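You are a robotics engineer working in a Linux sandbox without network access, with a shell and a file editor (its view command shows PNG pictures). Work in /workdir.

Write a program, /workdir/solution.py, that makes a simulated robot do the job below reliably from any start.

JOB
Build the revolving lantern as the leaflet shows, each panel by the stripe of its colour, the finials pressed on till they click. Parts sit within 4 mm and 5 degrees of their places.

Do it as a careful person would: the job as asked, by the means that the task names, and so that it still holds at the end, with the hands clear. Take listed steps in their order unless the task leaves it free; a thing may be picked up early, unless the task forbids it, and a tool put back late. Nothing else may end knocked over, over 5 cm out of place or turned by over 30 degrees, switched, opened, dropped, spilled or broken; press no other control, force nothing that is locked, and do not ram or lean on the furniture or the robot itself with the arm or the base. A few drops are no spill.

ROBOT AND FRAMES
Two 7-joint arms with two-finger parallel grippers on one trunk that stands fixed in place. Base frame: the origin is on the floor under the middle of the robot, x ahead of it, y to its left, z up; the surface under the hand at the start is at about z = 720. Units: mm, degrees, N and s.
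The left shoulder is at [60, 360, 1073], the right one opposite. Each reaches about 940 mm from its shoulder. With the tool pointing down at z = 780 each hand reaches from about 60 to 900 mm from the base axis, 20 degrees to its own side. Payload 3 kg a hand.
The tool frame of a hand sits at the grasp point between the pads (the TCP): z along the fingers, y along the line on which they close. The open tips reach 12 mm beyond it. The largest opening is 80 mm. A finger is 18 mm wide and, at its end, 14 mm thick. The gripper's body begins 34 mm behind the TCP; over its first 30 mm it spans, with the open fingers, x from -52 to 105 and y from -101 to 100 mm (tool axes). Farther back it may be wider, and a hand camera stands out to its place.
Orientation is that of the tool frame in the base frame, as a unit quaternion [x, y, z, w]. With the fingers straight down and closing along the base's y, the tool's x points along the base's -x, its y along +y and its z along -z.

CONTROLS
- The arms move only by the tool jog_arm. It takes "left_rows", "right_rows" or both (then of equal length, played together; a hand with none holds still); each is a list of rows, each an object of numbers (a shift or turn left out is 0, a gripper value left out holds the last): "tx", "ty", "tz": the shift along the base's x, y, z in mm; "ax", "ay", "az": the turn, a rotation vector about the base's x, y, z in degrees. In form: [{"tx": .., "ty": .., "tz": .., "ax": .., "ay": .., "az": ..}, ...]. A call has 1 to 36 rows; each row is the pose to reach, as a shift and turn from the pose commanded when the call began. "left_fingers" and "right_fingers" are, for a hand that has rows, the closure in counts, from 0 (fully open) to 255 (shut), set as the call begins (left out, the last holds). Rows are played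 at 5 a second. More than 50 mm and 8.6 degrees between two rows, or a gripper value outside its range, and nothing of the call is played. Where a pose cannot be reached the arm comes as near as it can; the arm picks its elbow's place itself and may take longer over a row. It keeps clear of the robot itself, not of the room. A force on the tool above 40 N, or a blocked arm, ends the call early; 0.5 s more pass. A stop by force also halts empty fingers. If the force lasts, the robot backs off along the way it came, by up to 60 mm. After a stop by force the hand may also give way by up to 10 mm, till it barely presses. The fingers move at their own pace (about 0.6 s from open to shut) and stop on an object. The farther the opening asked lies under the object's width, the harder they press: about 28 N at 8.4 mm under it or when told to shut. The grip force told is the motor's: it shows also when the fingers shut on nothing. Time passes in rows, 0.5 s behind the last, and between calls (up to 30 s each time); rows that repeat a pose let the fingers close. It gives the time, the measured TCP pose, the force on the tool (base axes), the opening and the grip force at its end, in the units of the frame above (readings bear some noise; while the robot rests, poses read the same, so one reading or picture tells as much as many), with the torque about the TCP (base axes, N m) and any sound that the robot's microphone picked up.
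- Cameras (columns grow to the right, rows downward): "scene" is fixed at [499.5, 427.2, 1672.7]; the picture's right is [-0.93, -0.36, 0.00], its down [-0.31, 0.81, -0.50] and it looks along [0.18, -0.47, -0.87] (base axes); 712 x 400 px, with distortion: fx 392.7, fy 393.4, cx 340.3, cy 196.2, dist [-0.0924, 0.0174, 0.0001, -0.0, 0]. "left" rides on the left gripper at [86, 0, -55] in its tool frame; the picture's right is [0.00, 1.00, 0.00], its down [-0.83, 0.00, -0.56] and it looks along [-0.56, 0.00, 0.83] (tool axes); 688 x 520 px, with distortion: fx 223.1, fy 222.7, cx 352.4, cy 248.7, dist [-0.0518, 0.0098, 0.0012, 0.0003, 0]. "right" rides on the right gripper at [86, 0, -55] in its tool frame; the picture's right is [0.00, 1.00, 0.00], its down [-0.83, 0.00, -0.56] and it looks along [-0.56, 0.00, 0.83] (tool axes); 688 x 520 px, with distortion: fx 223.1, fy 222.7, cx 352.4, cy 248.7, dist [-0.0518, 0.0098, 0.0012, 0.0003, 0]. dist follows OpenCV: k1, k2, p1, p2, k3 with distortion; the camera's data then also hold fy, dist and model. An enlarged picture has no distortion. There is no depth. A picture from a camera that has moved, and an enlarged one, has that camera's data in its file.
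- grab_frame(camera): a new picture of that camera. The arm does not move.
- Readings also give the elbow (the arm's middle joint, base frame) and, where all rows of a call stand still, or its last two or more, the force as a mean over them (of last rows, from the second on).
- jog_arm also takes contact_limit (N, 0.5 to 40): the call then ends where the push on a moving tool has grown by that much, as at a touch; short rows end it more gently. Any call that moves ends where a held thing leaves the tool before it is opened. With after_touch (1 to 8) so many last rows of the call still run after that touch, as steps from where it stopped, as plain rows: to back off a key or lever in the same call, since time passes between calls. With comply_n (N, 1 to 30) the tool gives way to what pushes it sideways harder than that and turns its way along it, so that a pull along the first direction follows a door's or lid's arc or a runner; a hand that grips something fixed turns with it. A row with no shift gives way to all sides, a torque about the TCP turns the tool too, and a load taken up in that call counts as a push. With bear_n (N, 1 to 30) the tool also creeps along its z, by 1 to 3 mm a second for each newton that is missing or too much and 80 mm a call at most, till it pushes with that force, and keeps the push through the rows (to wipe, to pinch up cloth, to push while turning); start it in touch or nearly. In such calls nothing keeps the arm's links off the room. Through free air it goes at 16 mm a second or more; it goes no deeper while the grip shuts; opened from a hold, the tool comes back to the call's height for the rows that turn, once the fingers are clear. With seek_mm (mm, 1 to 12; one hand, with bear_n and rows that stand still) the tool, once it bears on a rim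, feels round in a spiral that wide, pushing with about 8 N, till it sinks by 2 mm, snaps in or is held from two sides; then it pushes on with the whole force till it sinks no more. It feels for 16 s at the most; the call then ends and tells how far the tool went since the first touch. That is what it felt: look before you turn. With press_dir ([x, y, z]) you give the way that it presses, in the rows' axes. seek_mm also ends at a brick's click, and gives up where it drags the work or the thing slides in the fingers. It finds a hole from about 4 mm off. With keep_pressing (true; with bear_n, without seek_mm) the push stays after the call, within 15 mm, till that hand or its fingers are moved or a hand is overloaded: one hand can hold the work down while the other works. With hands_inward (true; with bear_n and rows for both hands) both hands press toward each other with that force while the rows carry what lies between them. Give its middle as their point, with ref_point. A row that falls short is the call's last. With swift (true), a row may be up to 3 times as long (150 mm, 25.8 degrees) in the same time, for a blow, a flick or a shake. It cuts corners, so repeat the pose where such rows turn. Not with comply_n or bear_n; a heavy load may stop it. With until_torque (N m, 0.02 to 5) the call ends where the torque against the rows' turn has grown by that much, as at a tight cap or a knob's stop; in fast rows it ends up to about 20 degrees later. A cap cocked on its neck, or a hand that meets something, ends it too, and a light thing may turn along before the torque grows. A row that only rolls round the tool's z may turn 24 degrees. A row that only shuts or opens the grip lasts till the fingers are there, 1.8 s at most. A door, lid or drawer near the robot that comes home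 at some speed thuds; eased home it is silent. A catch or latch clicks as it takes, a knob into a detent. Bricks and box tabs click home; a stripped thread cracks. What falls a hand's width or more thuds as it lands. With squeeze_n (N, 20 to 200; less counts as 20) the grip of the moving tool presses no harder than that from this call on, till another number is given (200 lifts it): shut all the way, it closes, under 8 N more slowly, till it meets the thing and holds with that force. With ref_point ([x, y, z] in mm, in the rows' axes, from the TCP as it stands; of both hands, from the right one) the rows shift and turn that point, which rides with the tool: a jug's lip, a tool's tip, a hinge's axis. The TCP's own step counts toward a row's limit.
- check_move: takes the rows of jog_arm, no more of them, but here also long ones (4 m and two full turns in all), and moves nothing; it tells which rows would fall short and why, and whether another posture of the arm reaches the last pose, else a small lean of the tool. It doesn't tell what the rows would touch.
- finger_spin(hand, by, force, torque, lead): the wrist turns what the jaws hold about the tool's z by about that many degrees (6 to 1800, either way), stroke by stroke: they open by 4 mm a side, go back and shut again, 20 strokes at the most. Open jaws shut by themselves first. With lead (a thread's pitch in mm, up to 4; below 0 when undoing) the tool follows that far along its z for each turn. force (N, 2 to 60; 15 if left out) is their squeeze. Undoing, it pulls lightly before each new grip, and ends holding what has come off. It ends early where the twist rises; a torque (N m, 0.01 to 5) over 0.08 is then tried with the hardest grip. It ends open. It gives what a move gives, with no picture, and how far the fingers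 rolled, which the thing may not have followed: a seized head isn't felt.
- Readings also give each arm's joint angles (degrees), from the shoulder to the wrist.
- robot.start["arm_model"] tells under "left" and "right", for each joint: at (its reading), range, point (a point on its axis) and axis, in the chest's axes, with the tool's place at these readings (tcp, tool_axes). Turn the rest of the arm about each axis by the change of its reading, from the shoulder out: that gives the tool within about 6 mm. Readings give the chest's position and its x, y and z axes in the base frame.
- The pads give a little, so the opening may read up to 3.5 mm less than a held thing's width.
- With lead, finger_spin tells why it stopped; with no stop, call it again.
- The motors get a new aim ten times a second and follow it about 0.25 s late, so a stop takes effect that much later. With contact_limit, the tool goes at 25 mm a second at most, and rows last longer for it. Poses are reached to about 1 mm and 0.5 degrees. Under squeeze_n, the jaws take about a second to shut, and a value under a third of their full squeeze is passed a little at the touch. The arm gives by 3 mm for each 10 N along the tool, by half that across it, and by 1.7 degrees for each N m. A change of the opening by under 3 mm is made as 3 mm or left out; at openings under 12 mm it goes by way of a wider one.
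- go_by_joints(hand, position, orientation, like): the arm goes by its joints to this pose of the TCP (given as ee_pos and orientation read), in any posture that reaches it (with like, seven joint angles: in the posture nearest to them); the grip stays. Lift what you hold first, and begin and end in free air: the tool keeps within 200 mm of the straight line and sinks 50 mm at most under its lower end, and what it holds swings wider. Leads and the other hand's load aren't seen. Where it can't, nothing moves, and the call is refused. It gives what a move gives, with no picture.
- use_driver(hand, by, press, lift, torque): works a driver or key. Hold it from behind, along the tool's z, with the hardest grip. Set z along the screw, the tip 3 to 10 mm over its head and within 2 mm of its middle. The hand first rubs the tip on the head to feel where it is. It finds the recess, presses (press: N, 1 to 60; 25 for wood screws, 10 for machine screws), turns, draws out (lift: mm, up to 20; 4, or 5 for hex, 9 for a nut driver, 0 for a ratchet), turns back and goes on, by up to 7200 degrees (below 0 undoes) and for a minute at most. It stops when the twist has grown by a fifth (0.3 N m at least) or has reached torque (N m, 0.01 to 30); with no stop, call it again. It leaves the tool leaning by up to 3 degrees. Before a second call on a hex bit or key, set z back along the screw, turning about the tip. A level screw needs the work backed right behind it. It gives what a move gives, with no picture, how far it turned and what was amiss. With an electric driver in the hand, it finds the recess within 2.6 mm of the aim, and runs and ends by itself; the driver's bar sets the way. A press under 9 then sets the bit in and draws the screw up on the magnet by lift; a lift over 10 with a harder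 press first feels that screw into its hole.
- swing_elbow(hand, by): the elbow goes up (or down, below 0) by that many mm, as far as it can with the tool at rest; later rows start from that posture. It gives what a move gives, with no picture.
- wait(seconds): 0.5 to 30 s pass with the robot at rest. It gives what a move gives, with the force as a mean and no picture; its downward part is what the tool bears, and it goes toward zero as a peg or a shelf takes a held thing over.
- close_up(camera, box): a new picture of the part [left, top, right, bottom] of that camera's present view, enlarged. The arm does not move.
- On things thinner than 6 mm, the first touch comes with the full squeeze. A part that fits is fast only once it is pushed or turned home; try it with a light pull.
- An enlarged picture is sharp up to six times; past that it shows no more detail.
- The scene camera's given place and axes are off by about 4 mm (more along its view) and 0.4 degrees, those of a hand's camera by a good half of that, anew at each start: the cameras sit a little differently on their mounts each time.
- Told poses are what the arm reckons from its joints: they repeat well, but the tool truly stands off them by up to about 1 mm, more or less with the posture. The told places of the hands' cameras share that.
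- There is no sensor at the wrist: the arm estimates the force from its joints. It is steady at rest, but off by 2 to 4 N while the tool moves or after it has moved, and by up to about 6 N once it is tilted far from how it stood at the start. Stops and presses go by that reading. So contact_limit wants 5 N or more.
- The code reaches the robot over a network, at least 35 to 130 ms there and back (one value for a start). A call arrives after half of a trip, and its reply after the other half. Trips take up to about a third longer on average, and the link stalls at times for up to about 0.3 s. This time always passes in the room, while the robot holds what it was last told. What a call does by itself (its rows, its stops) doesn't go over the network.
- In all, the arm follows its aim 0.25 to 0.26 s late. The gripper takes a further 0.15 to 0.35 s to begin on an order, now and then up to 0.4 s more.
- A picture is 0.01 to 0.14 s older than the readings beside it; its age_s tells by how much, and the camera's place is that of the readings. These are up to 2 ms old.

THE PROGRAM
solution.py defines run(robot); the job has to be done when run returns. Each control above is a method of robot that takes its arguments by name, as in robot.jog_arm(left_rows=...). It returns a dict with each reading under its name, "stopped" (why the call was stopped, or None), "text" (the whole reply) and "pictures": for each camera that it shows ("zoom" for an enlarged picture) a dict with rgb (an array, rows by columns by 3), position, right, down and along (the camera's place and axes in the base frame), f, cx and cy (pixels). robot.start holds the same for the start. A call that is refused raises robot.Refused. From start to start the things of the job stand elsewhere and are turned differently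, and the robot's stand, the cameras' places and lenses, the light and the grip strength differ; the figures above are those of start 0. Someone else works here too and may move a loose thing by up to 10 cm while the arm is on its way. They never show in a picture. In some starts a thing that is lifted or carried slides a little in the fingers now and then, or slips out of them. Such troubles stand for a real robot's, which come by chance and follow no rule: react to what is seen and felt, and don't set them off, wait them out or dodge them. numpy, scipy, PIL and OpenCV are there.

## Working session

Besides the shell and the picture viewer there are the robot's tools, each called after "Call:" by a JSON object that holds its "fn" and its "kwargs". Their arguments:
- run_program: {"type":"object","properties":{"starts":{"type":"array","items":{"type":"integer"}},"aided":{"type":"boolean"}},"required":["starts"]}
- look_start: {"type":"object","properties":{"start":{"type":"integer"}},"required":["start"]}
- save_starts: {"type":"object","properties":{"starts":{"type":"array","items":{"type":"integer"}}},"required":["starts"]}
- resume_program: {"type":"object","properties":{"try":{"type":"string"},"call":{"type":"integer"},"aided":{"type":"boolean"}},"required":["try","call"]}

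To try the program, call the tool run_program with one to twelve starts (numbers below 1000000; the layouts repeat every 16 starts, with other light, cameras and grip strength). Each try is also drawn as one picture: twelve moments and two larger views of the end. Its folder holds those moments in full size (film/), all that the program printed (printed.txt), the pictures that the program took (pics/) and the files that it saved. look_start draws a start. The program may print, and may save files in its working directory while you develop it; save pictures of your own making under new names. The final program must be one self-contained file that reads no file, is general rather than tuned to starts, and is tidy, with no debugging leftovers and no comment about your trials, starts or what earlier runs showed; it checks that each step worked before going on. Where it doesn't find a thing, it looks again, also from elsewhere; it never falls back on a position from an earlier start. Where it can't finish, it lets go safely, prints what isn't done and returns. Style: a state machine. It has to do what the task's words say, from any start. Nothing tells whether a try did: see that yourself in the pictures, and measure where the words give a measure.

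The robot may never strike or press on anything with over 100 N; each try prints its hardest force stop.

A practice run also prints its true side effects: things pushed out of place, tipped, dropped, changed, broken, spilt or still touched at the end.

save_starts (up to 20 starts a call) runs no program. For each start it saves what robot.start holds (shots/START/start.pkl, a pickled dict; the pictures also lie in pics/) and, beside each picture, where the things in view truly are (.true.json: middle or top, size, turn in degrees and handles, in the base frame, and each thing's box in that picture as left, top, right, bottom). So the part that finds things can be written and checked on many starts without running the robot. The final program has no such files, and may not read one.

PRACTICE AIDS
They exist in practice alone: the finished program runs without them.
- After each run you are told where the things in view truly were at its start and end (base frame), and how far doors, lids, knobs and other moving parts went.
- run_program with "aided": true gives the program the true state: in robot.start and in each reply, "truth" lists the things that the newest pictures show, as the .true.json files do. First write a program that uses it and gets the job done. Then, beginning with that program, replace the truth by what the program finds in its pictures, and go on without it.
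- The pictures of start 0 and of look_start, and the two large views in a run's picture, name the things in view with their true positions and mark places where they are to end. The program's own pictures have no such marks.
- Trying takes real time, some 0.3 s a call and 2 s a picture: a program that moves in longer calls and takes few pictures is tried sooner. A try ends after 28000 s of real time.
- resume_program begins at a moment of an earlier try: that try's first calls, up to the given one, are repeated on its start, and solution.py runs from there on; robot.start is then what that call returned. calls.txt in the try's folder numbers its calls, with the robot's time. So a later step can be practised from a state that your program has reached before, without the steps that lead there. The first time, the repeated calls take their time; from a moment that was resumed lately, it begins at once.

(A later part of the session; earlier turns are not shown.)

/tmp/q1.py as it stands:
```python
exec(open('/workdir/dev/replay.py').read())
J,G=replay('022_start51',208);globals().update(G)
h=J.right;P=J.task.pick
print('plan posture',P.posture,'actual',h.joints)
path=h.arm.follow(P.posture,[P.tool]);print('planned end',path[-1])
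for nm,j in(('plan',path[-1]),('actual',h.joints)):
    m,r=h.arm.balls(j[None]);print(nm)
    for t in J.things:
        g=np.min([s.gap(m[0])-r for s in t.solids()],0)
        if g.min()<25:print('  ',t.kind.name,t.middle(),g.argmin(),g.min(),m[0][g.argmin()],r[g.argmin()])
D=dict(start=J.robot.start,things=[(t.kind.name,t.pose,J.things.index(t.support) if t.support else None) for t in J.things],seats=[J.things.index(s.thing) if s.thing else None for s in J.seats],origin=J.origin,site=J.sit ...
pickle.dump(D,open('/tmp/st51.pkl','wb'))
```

```bash
cd /workdir && (nohup python -u /tmp/q1.py > /tmp/q1.txt 2>&1 &); sed -n 80,326p src/f_scene.py
```

```text
            for rest in kind.rests:
                for yaw in range(0, 360, 45 if tilt_of(rest) > 1 else 360):
                    yield flat_pose(*middle[:2], floor, yaw) @ rest, (3, 3, 0.7, 2, 2, 20), 0.0
        if kind in (TEA_LIGHT, CAROUSEL) and self.board:
            local = apply(inverse(self.board.pose), middle)
            beyond = np.abs(local[:2]) - self.board.kind.solids[0].half[:2]
            for axis in np.flatnonzero(np.abs(beyond) < kind.radius):
                outward = self.board.pose[:3, axis] * np.sign(local[axis])
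                for tilt in (15, 30, 45):
                    rotation = turn(tilt * np.cross(UP, outward))
                    centre = np.r_[middle[:2], BOARD_TOP - 5 + kind.middle[2]]
                    yield pose(centre - rotation @ kind.middle, rotation), TIPPED, 0.04

    def identify(self, kind, frame, views, fallen=False):
        """The best fit of a kind near a rough pose: the thing and the fit's quality."""
        views = self.best_views(Thing(kind, frame), views)
        best = Thing(kind, frame), 0.0
        for start, spread, handicap in self.guesses(kind, frame, fallen) if len(views) > fallen else ():
            thing = Thing(kind, start)
            reach = 8.0 + kind.radius / 20
            quality = self.measure(thing, views, spread, (reach, reach / 2)) - handicap
            if quality > best[1]:
                best = thing, quality
        best[0].views = views
        return self.polish(*best) if fallen and best[1] > GOOD_FIT / 2 else best

    def oddness(self, thing):
        """A handicap for a pose that cuts into things, floats, lies off the table or is hardly seen."""
        firm = [solid for other in self.things if other.kind.edges is not None for solid in other.solids()]
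        beyond = np.abs(apply(inverse(self.board.pose), thing.middle())[:2]) - TABLE_SPAN
        faults = [-least_gap(thing.skin(), [TABLE] + firm) - 2, least_gap(thing.skin(), self.solids()) - 4, *beyond]
        return 0.03 * np.maximum(faults, 0).sum() + (len(self.best_views(thing, thing.views)) < 2)

    def polish(self, thing, quality):
        """Starts a fit anew from poses all around the best so far that isn't odd."""
        kind, random = thing.kind, np.random.default_rng(0)
        quality, idle = quality - self.oddness(thing), 0
        while idle < POLISH_TRIES * (1 if quality > GOOD_FIT / 2 else 0.2):
            spin = turn(random.normal(size=3) * (5, 5, 25 if kind is POST else 5) * max(1, 40 / kind.radius))
            over = turn((180 * (kind in (POST, SPINDLE) and idle % 3 == 2), 0, 0))
            shift = random.normal(size=3) * np.ptp(kind.skin, axis=0).clip(50) / 10
            other = Thing(kind, thing.pose @ pose(kind.middle + shift, spin @ over) @ pose(-kind.middle))
            other.views = thing.views
            value = self.measure(other, thing.views, TIPPED, (12.0, 6.0))
            value -= self.oddness(other) if value > quality else 0.0
            idle = 0 if value > quality + 0.01 else idle + 1
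            if value > quality:
                thing.pose, quality = other.pose, value
        return thing, quality

    def sightings(self, kind, count, views, area, heights, fallen=False):
        """Things of a kind that may be in an area of the views and aren't known, with their qualities."""
        low = [BOARD, RACK, BATTENS, BASE] + [CROWN] * (RED not in kind.inner[:, 3])
        covered = [solid for thing in self.things if thing.kind not in low for solid in thing.solids()]
        covered += [stripe.moved(base.pose) for base in self.every(BASE) for stripe in STRIPES]
        rests = kind.rests if fallen or kind is FINIAL else kind.rests[:1]
        for frame, _ in ColourMap(views, covered, *area).candidates(kind, rests, heights, count):
            if not self.is_known(Thing(kind, frame)):
                thing, quality = self.identify(kind, frame, views, fallen)
                self.note("find", thing, score=_, quality=quality)  #dev
                if not self.is_known(thing):
                    yield thing, quality

    def is_known(self, thing):
        """Whether a thing takes much the same room as a known one of its kind."""
        for other in self.every(thing.kind):
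            gaps = np.min([solid.gap(thing.skin()) for solid in other.solids()], 0)
            if np.mean(gaps < 2) > 0.25 or np.linalg.norm(other.middle() - thing.middle()) < 14:
                return True
        return False

    def find(self, kind, count, views, area, heights):
        """Seeks things of a kind in an area of the views, notes them and gives them."""
        found = []
        for thing, quality in self.sightings(kind, 2 * count + 3, views, area, heights):
            if quality > GOOD_FIT:
                found.append(thing)
                self.things.append(thing)
                if len(found) == count:
                    break
        return found

    def note(self, *what, **values):  #dev
        pass  #dev

    def calibrate(self, views):
        """Finds how each camera sits on its mount from views of the base, taken all round."""
        views = [view for view in views if view.shows(self.base.skin()[::9]).mean() > 0.8]
        fit = Fit(views, [self.base], self.solids(self.base))
        fit.free([self.base], (8, 8, 0.5, 0.02, 0.02, 3))
        mounts = {hand: fit.free([view for view in views if view.hand is hand], (1.5, 1.5, 3, 0.25, 0.25, 0.25))
                  for hand in self.hands}
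        for view in views:
            leeway = fit.free([view], (7, 7, 3, 0.1, 0.1, 1.5), pose(self.base.middle()))
            for reach in (18.0, 6.0):
                fit.search(leeway, reach, views=[view])
            leeway.spread /= 1000
        fit.refine((3.5, 5.0, 3.5))
        fit.free_views(views, 0.35, 0.03)
        fit.refine()
        for hand, mount in mounts.items():
            hand.mount_error = hand.mount_error @ mount.motion()
        quality = fit.quality(self.base)
        for view in views:
            view.pose = view.told @ view.hand.mount_error
        return quality

    def balance(self, views):
        """Takes the board's colour in each camera from the ground around the base."""
        ring = np.vstack([apply(self.base.pose, circle(60) * radius) for radius in (120, 135, 150)])
        for hand in self.hands:
            samples = [view.sample(view.project(ring)[0][None])[0, view.shows(ring, self.solids())]
                       for view in views if view.hand is hand]
            samples = np.vstack(samples + [BOARD_COLOUR])
            bright = samples[samples[:, 1] >= np.percentile(samples[:, 1], 35)]
            whole = bright[bright.max(1) < 250] if (bright.max(1) < 250).sum() > 20 else bright
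            hand.board_colour = np.median(whole / whole[:, 1:2], 0) * np.median(bright[:, 1])

    def find_base(self):
        """Finds the base in a wide view, from where the hands are or from above the table."""
        table = np.array([(x, y, BOARD_TOP) for x in (500, 950) for y in (-350, 350)])
        places = [(hand, None) for hand in self.hands]
        places += [(hand, pose((500, hand.arm.side * y, 1100), tool_rotation(0, 10)))
                   for y in (120, 300) for hand in self.hands[::-1]]
        for hand, place in places:
            if place is not None:
                self.travel(hand, place)
            found = self.find(BASE, 1, [self.picture(hand, table)], WORK_AREA, [BOARD_TOP])
            if found:
                found[0].pose = BASE.twin(found[0].pose, np.eye(4))
                return found[0]
        raise Trouble("the base is nowhere to be seen")

    def region(self, xs, ys, z):
        """The corners of a rectangle that lies as given from the base."""
        return self.base.pose[:3, 3] + [(x, y, z) for x in xs for y in ys]

    def tour(self, stops):
        """Views of some regions from each stop, which is a hand and what it is to face."""
        views = []
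        for hand, regions, *wishes in stops:
            if self.face(hand, regions[0], *wishes, hidden_by=[]):
                views += [self.picture(hand, region, 20) for region in regions]
        return views

    def find_kit(self, views):
        """Seeks the parts that are still missing, and tells whether none is missing now."""
        middle = self.base.pose[:2, 3]
        area = middle + (-300, -560), middle + (220, 520)
        for kind, count in KIT.items():
            missing = count - len(self.every(kind))
            heights = {CROWN: [BOARD_TOP + 8], TEA_LIGHT: [BOARD_TOP, TABLE_TOP],
                       CAROUSEL: [BOARD_TOP, TABLE_TOP]}.get(kind, [BOARD_TOP])
            for thing in self.find(kind, missing, views, area, heights) if missing else ():
                if kind in STANDS:
                    yaw = yaw_of((thing if kind in PANELS else self.board).pose)
                    self.things.append(Thing(STANDS[kind], flat_pose(*thing.pose[:2, 3], BOARD_TOP, yaw)))
        return all(len(self.every(kind)) == count for kind, count in KIT.items())

    def take_stock(self):
        """Looks over the table, calibrates the cameras and finds all the parts."""
        self.things, self.unexplored = [], [box((450, 1200), (-700, 700), (TABLE_TOP, 1000))]
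        self.base = self.find_base()
        middle = self.base.pose[:3, 3]
        self.board = Thing(BOARD, pose(middle + (-41, 0, -BOARD_THICKNESS)))
        self.things = [self.base, self.board]
        leaflet = Thing(LEAFLET, pose(middle + (135, 20, -BOARD_THICKNESS)))
        self.unexplored = [KIT_ROOM.moved(pose(middle))] + leaflet.solids()
        base, centre = self.region((-80, 80), (-80, 80), 28), self.region((-230, 110), (-170, 170), 8)
        right, left = self.region((-240, 130), (-490, -90), 8), self.region((-230, 110), (90, 430), 50)
        far = self.region((-40, 150), (-490, -90), 8)
        views = self.tour([
            (self.right, [right, base], 200, 55, 400, 0), (self.right, [base, centre], 180, 55, 290, 0),
            (self.right, [base, centre], -90, 55, 290, 90), (self.right, [far, right, base], 0, 80, 380, 180),
            (self.left, [left, base], 170, 50, 380, 0), (self.left, [base, centre], 135, 55, 290, 0),
            (self.left, [base, centre], 90, 55, 290, -90), (self.left, [left, base], 0, 80, 400, 180)])
        if self.calibrate(views) < GOOD_FIT:
            raise Trouble("the views of the base don't agree")
        self.balance(views)
        self.board.pose = pose(self.base.pose[:3, 3] + (-41, 0, -BOARD_THICKNESS))
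        self.measure(self.board, views, (30, 30, 0.02, 0.02, 0.02, 2), (40, 15, 6))
        wide = [view for view in views if view.focus < 500]
        behind = middle[:2] + (60, -350), middle[:2] + (420, 350)
        if not self.find(LEAFLET, 1, wide, behind, [TABLE_TOP]):
            self.things.append(leaflet)
        del self.unexplored[1:]
        for y in (-290, -440, -150, 0, 200, None):
            if self.find_kit(views):
                self.unexplored = []
                return
            if y is None:
                raise Trouble("not all the parts are to be seen")
            hand = self.right if middle[1] + y < 0 else self.left
            near, far = (self.region(xs, (y - 110, y + 110), 8) for xs in ((-240, 0), (-40, 170)))
            views += self.tour([(hand, [far, near], 0, 75, 270, 180),
                                (hand, [near, far], 90 * hand.arm.side, 55, 280)])

    def confirm(self, thing, hand):
        """Measures a thing anew in a picture from a hand near it; tells whether it is still there."""
        view, believed = self.picture(hand, thing.skin(), 22), thing.pose
        views = [view] + self.best_views(thing, thing.views, 3)
        fit = Fit(views, [thing], self.solids(thing))
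        fit.free([thing], (1.5, 1.5, 0.7, 1.5, 1.5, 2), pose(thing.middle()))
        fit.free_views(views[1:], 1.0, 0.1)
        whole = fit.free(views[1:] + [thing], (1.2, 1.2, 0.5, 0.02, 0.02, 0.02), pose(thing.middle()))
        fit.search(whole, 4.0, views=[view])
        fit.refine()
        quality = fit.quality(thing, [view])
        self.note("confirm", thing, views=[view], quality=quality, moved=thing.middle() - apply(believed, thing.kind.middle))  #dev
        if quality < GOOD_FIT:
            thing.pose = believed
        return quality >= (EDGE_ON_FIT if thing.kind in PANELS else GOOD_FIT)

    def spot(self, thing, views, span):
        """The best fit for a missing thing within a span of where it was, lying or standing."""
        centre = thing.middle()[:2]
        heights = [BOARD_TOP, TABLE_TOP] + [apply(other.pose, other.kind.top)[2] for other in self.things
                                            if other.kind in (BASE, CROWN)]
        best = self.identify(thing.kind, thing.pose, views, True)
        self.note("find", best[0], quality=best[1])  #dev
        others = self.sightings(thing.kind, 6, views, (centre - span, centre + span), heights, True)
        while best[1] < SURE_FIT and (other := next(others, None)):
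            best = max(best, other, key=lambda sighting: sighting[1])
        return best

    def seek(self, thing):
        """Finds a thing again that may not be where it was believed to be, looking ever wider."""
        centre, views = np.r_[thing.middle()[:2], BOARD_TOP], []
        hands = sorted(self.hands, key=lambda hand: np.linalg.norm(hand.arm.shoulder - centre))
        self.things.remove(thing)
        height = min(BASE_HEIGHT + thing.kind.top[2], thing.skin()[:, 2].max() - BOARD_TOP)
        self.unexplored = [cylinder(100 + thing.kind.radius, (0, max(height, thing.kind.top[2]))).moved(pose(centre))]
        try:
            for span, hand in ((130, hands[0]), (260, hands[0]), (260, hands[1]), (450, hands[0])):
                region = centre + [(x * span, y * span, 0) for x, y in CORNERS]
                core = centre + (region - centre) * 90 / span
                fresh = self.tour([(hand, [core, region], azimuth + span / 4, elevation, 190 + span / 2)
                                   for azimuth, elevation in ((150, 60), (40, 75), (-90, 65))])
                views += fresh
                for chosen in (views, fresh) if views != fresh else (views,):
                    found, quality = self.spot(thing, chosen, span)
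                    if quality > GOOD_FIT + 0.05:
                        self.note("found", found, views=found.views, q=quality)  #dev
                        thing.pose, thing.views, thing.in_doubt = found.pose, found.views, False
                        return
        finally:
            self.things.append(thing)
```

```bash
cat /tmp/q1.txt; ls -la /tmp/st51.pkl; ps aux | grep python | head; cd /workdir; wc -l src/*.py; cat /tmp/q1.py
```

```text
-rw-r--r-- 1 agent agent 3011576 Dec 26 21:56 /tmp/st51.pkl
agent     9928  0.0  0.0   4320  2652 ?        S    22:13   0:00 grep python
   206 src/a_geometry.py
   156 src/b_arm.py
   316 src/c_parts.py
   333 src/d_vision.py
   336 src/e_motion.py
   330 src/f_scene.py
   279 src/g_plan.py
   157 src/h_skills.py
   503 src/i_job.py
  2616 total
exec(open('/workdir/dev/replay.py').read())
J,G=replay('022_start51',208);globals().update(G)
h=J.right;P=J.task.pick
print('plan posture',P.posture,'actual',h.joints)
path=h.arm.follow(P.posture,[P.tool]);print('planned end',path[-1])
for nm,j in(('plan',path[-1]),('actual',h.joints)):
    m,r=h.arm.balls(j[None]);print(nm)
    for t in J.things:
        g=np.min([s.gap(m[0])-r for s in t.solids()],0)
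        if g.min()<25:print('  ',t.kind.name,t.middle(),g.argmin(),g.min(),m[0][g.argmin()],r[g.argmin()])
D=dict(start=J.robot.start,things=[(t.kind.name,t.pose,J.things.index(t.support) if t.support else None) for t in J.things],seats=[J.things.index(s.thing) if s.thing else None for s in J.seats],origin=J.origin,site=J.site)
pickle.dump(D,open('/tmp/st51.pkl','wb'))
```

```bash
cd /workdir; cat src/g_plan.py src/b_arm.py
```

```text
# ----------------------------------------------------------------------------------------------
# Planning: the places in the lantern, and the hand and grip that bring a thing to a place.
# ----------------------------------------------------------------------------------------------
PICK_RISE = 40.0           # from a grip up to where the hand comes from and goes to
PALM_ROOM, FINGER_ROOM, ARM_ROOM = 3.0, 0.8, 6.0
DRAGS = (0, 15, 30, 44, 58)
PROP_TILT = 12.0           # of a panel that leans on another
NUDGE_GRIPS = tip_grips(0, 1.5, (0, 15, 30))
NUDGE_RUN_UP = 24.0        # from between the finger tips to the thing that they are to push


class Seat:
    """A place in the lantern.

    A part goes into it from straight above, for the last stretch (depth) led by the base or by
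    the parts in the seats that are its guides. It is first measured higher up by hover."""

    def __init__(self, step, kind, local, depth, guides=(), hover=12.0):
        self.step, self.kind, self.local = step, kind, local
        self.depth, self.guides, self.hover = depth, guides, hover
        self.thing = None

    def entry(self, base):
        """The pose in which a part begins to go in, as the guides truly stand."""
        frame = shifted(base @ self.local, self.depth * UP)
        if not self.guides:
            return frame
        meant = np.array([apply(base @ seat.local, seat.kind.top) for seat in self.guides])
        found = np.array([apply(seat.thing.pose, seat.kind.top) for seat in self.guides])
        arms, moves = meant - meant.mean(0), found - meant
        yaw = math.degrees(np.cross(arms, moves)[:, 2].sum() / ((arms ** 2).sum() + 1))
        return shifted(frame, moves.mean(0) * (1, 1, 0)) @ flat_pose(0, 0, 0, yaw)


def lantern_seats():
    """All the seats, in the order of the leaflet's steps and the far ones first."""
    shoulder = BASE_HEIGHT + BAR_LENGTH
    lights = [Seat(2, TEA_LIGHT, pose((0, side * WELL_OFFSET, BASE_HEIGHT - WELL_DEPTH)), WELL_DEPTH)
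              for side in (1, -1)]
    spindle = Seat(3, SPINDLE, pose(UP * (BASE_HEIGHT - SPINDLE_DEPTH)), SPINDLE_DEPTH)
    carousel = Seat(4, CAROUSEL, pose(UP * (BASE_HEIGHT + CAROUSEL_LIFT)),
                    SPINDLE.top[2] - SPINDLE_DEPTH - CAROUSEL_LIFT, [spindle])
    posts = [Seat(5, POST, pose((x * POST_OFFSET, y * POST_OFFSET, BASE_HEIGHT - TENON_LENGTH)),
                  TENON_LENGTH) for x in (1, -1) for y in (1, -1)]
    panels = []
    for kind, x, y in ((RED_PANEL, 1, 0), (YELLOW_PANEL, 0, 1), (YELLOW_PANEL, 0, -1), (RED_PANEL, -1, 0)):
        local = flat_pose(x * POST_OFFSET, y * POST_OFFSET, BASE_HEIGHT, 90 * x)
        guides = [post for post in posts if post.local[:2, 3] @ (x, y) > 0]
        panels.append(Seat(6, kind, local, BAR_LENGTH, guides, PEG_LENGTH + 10))
    crown = Seat(7, CROWN, pose(UP * shoulder), PEG_LENGTH, posts)
    finials = [Seat(8, FINIAL, pose((*post.local[:2, 3], shoulder + CROWN_THICKNESS)),
                    PEG_LENGTH - CROWN_THICKNESS, [post]) for post in posts]
    return lights + [spindle, carousel] + posts + panels + [crown] + finials


def rising(tool):
    """The way up that keeps the pads in their planes."""
    return unit(UP - tool[2, 1] * tool[:3, 1])


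class Places:
    """Poses that a thing may be taken from or put to, what each costs, and the rise from it."""

    def __init__(self, frames, costs=0.0, rises=PICK_RISE):
        self.frames = np.array(frames).reshape(-1, 4, 4)
        self.costs, self.rises = (np.broadcast_to(values, len(self.frames)) for values in (costs, rises))


class Stance:
    """A way for a hand to stand at a thing: the thing's pose, the tool's, and the opening."""

    def __init__(self, places, index, tool, opening, cost):
        self.index, self.frame, self.rise = index, places.frames[index], places.rises[index]
        self.tool, self.opening, self.cost = tool, opening, cost
        self.above = shifted(tool, self.rise * rising(tool))
        self.posture = None            # at the pose above


class Plan:
    def __init__(self, hand, thing, grip, pick, place):
        self.hand, self.thing, self.grip, self.pick, self.place = hand, thing, grip, pick, place
        self.cost = grip.penalty + pick.cost + place.cost
        self.support = None            # what the thing is to lean on
        self.is_nudge = False          # whether the thing is pushed and not lifted


class Planner(Scene):
    """The scene, and the means to choose how to move the things in it."""

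    def __init__(self, robot):
        super().__init__(robot)
        self.failures = []             # tool poses that have led to trouble

    def stance(self, hand, grip, places, solids, limit, barred):
        """The cheapest stance under a limit with room for the hand, or None.

        The places with the barred indices are left out, and those without room are added to them."""
        tools = places.frames @ grip.tool
        raised = tools + places.rises[:, None, None] * (pose(UP) - np.eye(4))
        slack = np.minimum(hand.arm.slack(tools), hand.arm.slack(raised))
        easy = tool_rotation(heading(tools[0, :3, 3] - hand.arm.shoulder), 15)
        costs = places.costs + angles_from(easy, tools) / 70 + (np.maximum(0, 40 - slack) / 16) ** 2
        for failure in self.failures:
            near = np.linalg.norm(tools[:, :3, 3] - failure[:3, 3], axis=1) < 15
            costs += 3.0 * (near & (angles_from(failure[:3, :3], tools) < 25))
        costs[(slack < 0) | (tools[:, 2, 2] > -0.15)] = np.inf
        costs[barred] = np.inf
        left = np.flatnonzero(costs < limit)
        corners = (PALM_CORNERS @ tools[left, :3, :3].transpose(0, 2, 1) + tools[left, None, :3, 3]).reshape(-1, 3)
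        gaps = np.minimum(self.board.solids()[0].gap(corners), corners[:, 2] - TABLE_TOP)
        costs[left[gaps.reshape(-1, len(PALM_CORNERS)).min(1) < PALM_ROOM]] = np.inf
        best = None
        for i in np.argsort(costs):
            if costs[i] >= limit:
                break
            way = [shifted(tools[i], rise * rising(tools[i]))
                   for rise in np.linspace(0, places.rises[i], 2 + int(places.rises[i] // 30))]
            room = least_gap(apply(way[0], PALM_SKIN), solids)
            if room >= PALM_ROOM:
                room = min(room, *(least_gap(apply(tool, PALM_SKIN), solids) for tool in way[1:]))
            if room < PALM_ROOM:
                barred.append(i)
                continue
            for spare in (16, 11, 7):
                fingers = np.vstack([finger_skin(grip.width + spare), finger_skin(grip.width)])
                gap = least_gap(np.vstack([apply(tool, fingers) for tool in way]), solids)
                cost = costs[i] + max(0, 10 - room) / 2 + max(0, 3 - gap) + (16 - spare) / 8
                if gap >= FINGER_ROOM and cost < limit:
                    best = Stance(places, i, tools[i], grip.width + spare, cost)
                    limit = cost
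                if gap > 3:
                    break
        return best

    def posed(self, hand, stance, solids, barred):
        """Finds the arm a posture for a stance, or else bars it; tells whether there is one."""
        postures = hand.arm.postures(stance.above, hand.joints)
        for posture in sorted(postures, key=lambda joints: np.abs(joints - hand.joints).sum()):
            path = hand.arm.follow(posture, [stance.tool])
            if path is not None:
                middles, radii = hand.arm.balls(path[[0, -1]])
                if min(least_gap(balls, solids, radii) for balls in middles) > ARM_ROOM:
                    stance.posture = posture
                    return True
        barred.append(stance.index)
        return False

    def plan(self, thing, places, limit=np.inf, without=()):
        """The cheapest plan under a limit to take a thing and bring it to one of the places."""
        solids, best = self.solids(thing, *without), None
        starts = Places(thing.pose @ thing.kind.symmetries, rises=max(PICK_RISE, thing.sunk + 12))
        for grip, hand in itertools.product(thing.kind.grips, self.hands):
            no_picks, no_places = [], []
            while len(no_places) < 300:
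                left = limit - grip.penalty
                pick = self.stance(hand, grip, starts, solids, left, no_picks)
                place = pick and self.stance(hand, grip, places, solids, left - pick.cost, no_places)
                if not place:
                    break
                if self.posed(hand, pick, solids, no_picks) and self.posed(hand, place, solids, no_places):
                    best = Plan(hand, thing, grip, pick, place)
                    limit = best.cost - 0.3
                    break
        return best

    def replan(self, plan, places):
        """The plan for a thing that is in the hand already, as it sits there, or None."""
        hand, solids, barred = plan.hand, self.solids(plan.thing), []
        grip = Grip(inverse(hand.hold), plan.grip.width, 0.0)
        while place := self.stance(hand, grip, places, solids, np.inf, barred):
            if self.posed(hand, place, solids, barred):
                return Plan(hand, plan.thing, grip, plan.pick, place)
        return None

    def seat_places(self, seat, base):
        """Where a part may be let go in its seat; a panel may slide the last of the way by itself."""
        shorts = np.array((0.0, 10.0, 20.0) if seat.kind in PANELS else (0.0,))
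        frames = [shifted(base @ seat.local, short * UP) @ seat.kind.symmetries for short in shorts]
        shorts = shorts.repeat(seat.kind.turns)
        return Places(frames, shorts / 4, seat.depth + seat.hover - shorts)

    def free_spots(self, thing, keep_off, upright=True):
        """Places on the board for a thing, with room around it and clear of some solids.

        A lying thing may be let go with a tilt that it rights itself from. If it isn't to be
        upright, it lies with its top towards the robot."""
        xs, ys = np.meshgrid(np.arange(-140, 141, 10), np.arange(-400, 401, 10))
        points = apply(self.board.pose, np.c_[xs.ravel(), ys.ravel(), np.full(xs.size, BOARD_THICKNESS)])
        radius = thing.kind.skin[:, 0].max()
        others = [solid for other in self.things if other not in (thing, self.board) for solid in other.solids()]
        room, away = (np.min([solid.gap(points + 12 * UP) for solid in solids], 0) - radius
                      for solids in (others, keep_off))
        reach = np.max([np.linalg.norm((points - hand.arm.shoulder)[:, :2], axis=1) for hand in self.hands], 0)
        costs = (np.maximum(0, 45 - room) / 12 + np.maximum(0, 85 - away) / 12
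                 + np.maximum(0, reach - 740) / 60)
        costs[(room < 18) | (away < 45)] = np.inf
        if upright:
            leans = (0, 8, 14, 19) if tilt_of(thing.pose) > 60 else (0,)
            ways = [(flat_pose(0, 0, 1.0 + radius * math.sin(math.radians(tilt)), yaw)
                     @ pose(rotation=turn((0, tilt, 0))), (tilt / 8) ** 2)
                    for yaw in range(0, 360, 15) for tilt in leans]
        else:
            ways = [(flat_pose(0, 0, 1.0, yaw) @ thing.kind.rests[1] @ roll, abs(yaw - 180) / 30)
                    for yaw in range(90, 271, 30) for roll in thing.kind.symmetries[::thing.kind.turns // 4]]
        frames, prices = [], []
        for _ in range(12):
            i = costs.argmin()
            for frame, price in ways if np.isfinite(costs[i]) else ():
                skin = apply(frame, thing.kind.skin[::4]) + points[i]
                if upright or min(least_gap(skin, others), least_gap(skin, keep_off) - 25) > 10:
                    frames.append(shifted(frame, points[i]))
                    prices.append(costs[i] + price)
            costs[np.linalg.norm(points - points[i], axis=1) < 35] = np.inf
        return Places(frames, prices) if frames else None

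    def nudges(self, thing, keep_off):
        """Straight ways along which a thing can be pushed to more room, the best first."""
        others = [solid for other in self.things if other not in (thing, self.board) for solid in other.solids()]
        tall = keep_off + [solid for solid in others if solid.outline(0)[:, 2].max() > BOARD_TOP + 45]
        skin, bounds = thing.skin() + 2 * UP, others + self.board.solids()
        over = np.r_[thing.middle()[:2], BOARD_TOP + 45]
        on_board = inverse(self.board.pose)
        limits = np.maximum(np.abs(apply(on_board, over)[:2]), (145, 480))
        tightest, rated = min(least_gap(skin, bounds), 3.0) - 1.0, []

        def room(way):
            headroom = min(solid.gap(over[None] + way)[0] for solid in tall)
            return min(headroom, 120) + 2 * min(least_gap(skin + way, others), 25) - np.linalg.norm(way) / 8

        for direction in circle(24):
            ways = list(itertools.takewhile(
                lambda way: least_gap(skin + way, bounds) > tightest
                and (np.abs(apply(on_board, over + way)[:2]) <= limits).all(),
                np.outer(np.arange(5, 160, 5), direction)))
            for choice in (ways[5:12], ways[12:]):
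                rated += [max(((room(way), way) for way in choice), key=lambda pair: pair[0])] if choice else []
        return [way for value, way in sorted(rated, key=lambda pair: -pair[0]) if value > room(0 * UP) + 10]

    def nudge_plan(self, thing, way):
        """The cheapest plan to push a thing along a way with the fingers shut, or None."""
        ahead, skin, middle = unit(way), thing.skin(), thing.middle()
        struck = skin[np.abs((skin - middle) @ np.cross(UP, ahead)) < 18]
        start = middle + ahead * (((struck - middle) @ ahead).min() - NUDGE_RUN_UP)
        way, low, high = way + ahead * NUDGE_RUN_UP / 2, struck[:, 2].min(), struck[:, 2].max()
        floors = [z for z in BOARD_TOP + np.array((-BOARD_THICKNESS, 0, 9, 20, BASE_HEIGHT)) if low - 13 < z < high - 5]
        if not floors:
            return None
        starts = Places([flat_pose(*start[:2], z, yaw) for z in floors for yaw in range(0, 360, 15)],
                        np.repeat(np.abs(floors - low) / 3, 24))
        near = [solid for solid in self.solids(thing)
                if solid.gap(start[None] + way / 2)[0] < 220 + np.linalg.norm(way) / 2]
        swept = thing.solids() + [solid.moved(pose(-share * way)) for solid in near
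                                  for share in np.linspace(0, 1, 2 + int(np.linalg.norm(way) // 18))]
        best, limit = None, np.inf
        for grip, hand in itertools.product(NUDGE_GRIPS, self.hands):
            barred = []
            while pick := self.stance(hand, grip, starts, swept, limit - grip.penalty, barred):
                end = Stance(Places(shifted(thing.pose, way)), 0, shifted(pick.tool, way), pick.opening, 0.0)
                if (self.posed(hand, pick, swept, barred)
                        and hand.arm.follow(pick.posture, [pick.tool, end.tool, end.above]) is not None):
                    best = Plan(hand, thing, Grip(inverse(thing.pose) @ pick.tool, 0.0, grip.penalty), pick, end)
                    pick.frame, best.is_nudge, limit = thing.pose, True, best.cost - 0.3
                barred.append(pick.index)
        return best

    def leaning_places(self, panel, upright):
        """Poses in which a panel leans towards an upright one with an end jutting out past it."""
        plane = panel.kind.twin(flat_pose(*upright.pose[:3, 3], yaw_of(upright.pose)), flat_pose(0, 0, 0, -90))
        for side, jut in itertools.product((0, 180), (-50, 50)):
            def leaning(foot):
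                return plane @ flat_pose(0, 0, 1.0, side) @ pose((jut, foot, 0), turn((PROP_TILT, 0, 0)))

            edge = spaced((-52, -1.5, 117), (52, -1.5, 117), 4)
            for foot in np.arange(40.0, 15.0, -0.5):
                if least_gap(apply(leaning(foot), edge), upright.solids()) < 1.0:
                    frame = leaning(foot + 0.5)
                    if least_gap(apply(frame, panel.kind.skin), self.solids(panel, upright, self.board)) > 1:
                        yield frame
                    break
# ----------------------------------------------------------------------------------------------
# The shape and the kinematics of an arm.
# ----------------------------------------------------------------------------------------------
FINGER_TIP = 12.0          # how far the pads reach beyond the TCP
PAD_MIDDLE = 3.0           # where the middle of the pads lies along the tool
WRIST_BACK = 207.0         # from the TCP back to the level of the wrist
WRIST_ASIDE = 88.0         # from the tool's axis to the middle of the wrist
WRIST_REACH = 715.0        # from the shoulder to the wrist, a little short of full stretch
PALM = [box((-17, 17), (-98, 98), (-44, -34)), box((-23, 23), (-101, 101), (-68, -42)),
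        box((-29, 29), (-104, 101), (-100, -68)), box((-52, -28), (-14, 14), (-83, -41)),
        box((28, 55), (-7, 7), (-96, -70)), box((55, 75), (-7, 7), (-84, -58)),
        cylinder(45, (-160, -106)), box((-36, 36), (20, 88), (-148, -106)),
        box((-12, 12), (-106, -30), (-116, -100))]
CAMERA_BODY = box((72, 107), (-21, 21), (-77, -38))
PALM_SKIN = np.vstack([solid.skin(9.0) for solid in PALM + [CAMERA_BODY]])
PALM_SKIN = PALM_SKIN[np.min([solid.gap(PALM_SKIN) for solid in PALM], 0) > -1.0]
PALM_CORNERS = PALM_SKIN[np.unique((PALM_SKIN @ np.vstack([circle(16) + z * UP for z in (0.3, 0.8, 2)]).T).argmax(0))]


def finger_solids(opening):
    """Both fingers in the tool frame, at an opening."""
    sections = [(9, (0, 14), (-6, 8)), (7, (0, 14), (8, FINGER_TIP)), (9.5, (7, 20), (-15, -6)),
                (10, (11, 26), (-34, -15))]
    return [box((-half, half), side * (opening / 2 + np.array(y)), z)
            for side in (-1, 1) for half, y, z in sections]


FINGER_SKIN = np.vstack([solid.skin(5.0) for solid in finger_solids(0.2)])


def finger_skin(opening):
    return FINGER_SKIN + np.outer(np.sign(FINGER_SKIN[:, 1]), (0, opening / 2, 0))


class Kinematics:
    """Joint angles to poses and back, for many postures at once."""

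    def __init__(self, start, hand):
        model = start["arm_model"][hand]
        chest = pose(start["chest position"], np.array(start["chest axes"], float).T)
        self.zero = np.array(model["at"], float)
        self.limits = np.array(model["range"], float)
        self.points = apply(chest, model["point"])
        self.axes = np.array([chest[:3, :3] @ unit(axis) for axis in model["axis"]])
        axes = Rotation.from_matrix(np.array(model["tool_axes"], float).T).as_matrix()
        self.tool = chest @ pose(model["tcp"], axes)
        self.shoulder = self.points[1]
        self.side = math.copysign(1.0, self.shoulder[1])
        self.crosses = np.array([np.cross(np.eye(3), axis) for axis in self.axes])

    def forward(self, joints):
        """Tool poses, and a point on and the direction of each joint's axis."""
        angles = np.radians(np.atleast_2d(joints) - self.zero)
        rotation, shift = np.tile(np.eye(3), (len(angles), 1, 1)), np.zeros((len(angles), 3))
        points, axes = [], []
        for i, cross in enumerate(self.crosses):
            points.append(rotation @ self.points[i] + shift)
            axes.append(rotation @ self.axes[i])
            angle = angles[:, i, None, None]
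            rotation = rotation @ (np.eye(3) + np.sin(angle) * cross
                                   + (1 - np.cos(angle)) * (cross @ cross))
            shift = points[-1] - rotation @ self.points[i]
        moved = np.tile(np.eye(4), (len(angles), 1, 1))
        moved[:, :3, :3], moved[:, :3, 3] = rotation, shift
        return moved @ self.tool, np.stack(points, 1), np.stack(axes, 1)

    def slack(self, tools):
        """How much farther the arm could stretch at tool poses, at best."""
        way = tools[..., :3, 3] - WRIST_BACK * tools[..., :3, 2] - self.shoulder
        along = (way * tools[..., :3, 2]).sum(-1)
        across = np.sqrt(np.maximum((way * way).sum(-1) - along ** 2, 0.0))
        return WRIST_REACH - np.hypot(along, across - WRIST_ASIDE)

    def within_reach(self, tool):
        """The tool pose, drawn level towards the shoulder as far as the reach needs."""
        for _ in range(6):
            inward = unit((self.shoulder - tool[:3, 3]) * (1, 1, 0))
            tool = shifted(tool, inward * max(0.0, 6.0 - self.slack(tool)))
        return tool

    def solve(self, targets, seeds, rounds=40, settle=0.0):
        """Joints for each target from its seed, and whether the target is reached.

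        With settle, the spare joint motion leads the elbow up and away from the joints' ends."""
        joints, scale = np.array(seeds, float), 300.0
        low, high = self.limits[:, 0] + 4, self.limits[:, 1] - 4
        low[3] = 33.0
        at_end = (joints <= low) | (joints >= high)
        for count in range(rounds + 1):
            tools, points, axes = self.forward(joints)
            twist = targets[:, :3, :3] @ tools[:, :3, :3].transpose(0, 2, 1)
            twist = Rotation.from_matrix(twist).as_rotvec()
            error = np.c_[(targets[:, :3, 3] - tools[:, :3, 3]) / scale, twist]
            size = np.linalg.norm(error, axis=1)
            if count == rounds or (not settle and size.max() < 5e-4):
                return joints, size < 4e-3
            jacobian = np.concatenate(
                [np.cross(axes, tools[:, None, :3, 3] - points) / scale, axes], 2)
            outward = np.einsum("nji,ni->nj", jacobian, error)
            jacobian[at_end & np.where(outward > 0, joints >= high, joints <= low)] = 0.0
            pull = np.zeros_like(joints)
            if settle and count < rounds - 8:
                pull = -settle * ((joints - (low + high) / 2) / (high - low) * 2) ** 5
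                pull[:, 2] -= 0.3 * settle * np.radians(joints[:, 2])
            error *= np.minimum(1, 0.5 / (size + 1e-9))[:, None]
            error -= np.einsum("nji,nj->ni", jacobian, pull)
            gram = jacobian.transpose(0, 2, 1) @ jacobian + 1e-3 * np.eye(6)
            step = (jacobian @ np.linalg.solve(gram, error[..., None]))[..., 0] + pull
            step *= np.minimum(1, 0.5 / (np.abs(step).max(1) + 1e-9))[:, None]
            joints = np.clip(joints + np.degrees(step), low, high)

    def postures(self, target, near=None):
        """The distinct comfortable postures that reach a tool pose."""
        swing = -self.side * heading(target[:3, 3] - self.shoulder)
        seeds = [(swing, 40, 0, 85, wrist, bend, last) for last in (-150, -45, 60)
                 for wrist, bend in ((0, 45), (80, 40), (-80, 40), (0, -10))]
        seeds = ([] if near is None else [near]) + seeds
        joints, reached = self.solve(np.tile(target, (len(seeds), 1, 1)), seeds, settle=0.6)
        found = []
        for posture in joints[reached]:
            upright = abs(posture[2]) < 75 and posture[1] > -45
            if upright and all(np.abs(posture - other).max() > 25 for other in found):
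                found.append(posture)
        return found

    def follow(self, joints, waypoints):
        """The postures along straight moves through the waypoints, or None if out of reach."""
        path, start = [np.array(joints, float)], self.forward(joints)[0][0]
        for end in waypoints:
            steps = max(1, math.ceil(max(distance(start, end) / 30, angle_between(start, end) / 8)))
            for step in range(1, steps + 1):
                joints, reached = self.solve(between(start, end, step / steps)[None], path[-1:], 12)
                if not reached[0] or np.abs(joints[0] - path[-1]).max() > 30:
                    return None
                path.append(joints[0])
            start = end

    def balls(self, joints):
        """Balls that cover the arm from the elbow to the hand: their middles and radii."""
        tools, points, axes = self.forward(joints)
        wrist, elbow, across = points[:, 4], points[:, 3], -axes[:, 5]
        back = axes[:, 4] * np.sign(((elbow - wrist) * axes[:, 4]).sum(1))[:, None]
        along = tools[:, :3, 2]
        neck = tools[:, :3, 3] - WRIST_BACK * along
        rods = [(neck - 50 * along, neck + 50 * along, 47, 5), (neck - 8 * across, wrist, 50, 4),
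                (wrist - 8 * across, wrist + 80 * across, 52, 4),
                (wrist + 90 * across + 50 * back, wrist + 70 * across + 160 * back, 42, 4),
                (wrist + 40 * across + 190 * back, wrist + 240 * back, 58, 2),
                (wrist + 290 * back, elbow, 75, 3)]
        middles = [a + (b - a) * share for a, b, _, count in rods
                   for share in np.linspace(0, 1, count)]
        radii = [radius for _, _, radius, count in rods for _ in range(count)]
        return np.stack(middles, 1), np.array(radii, float)
```

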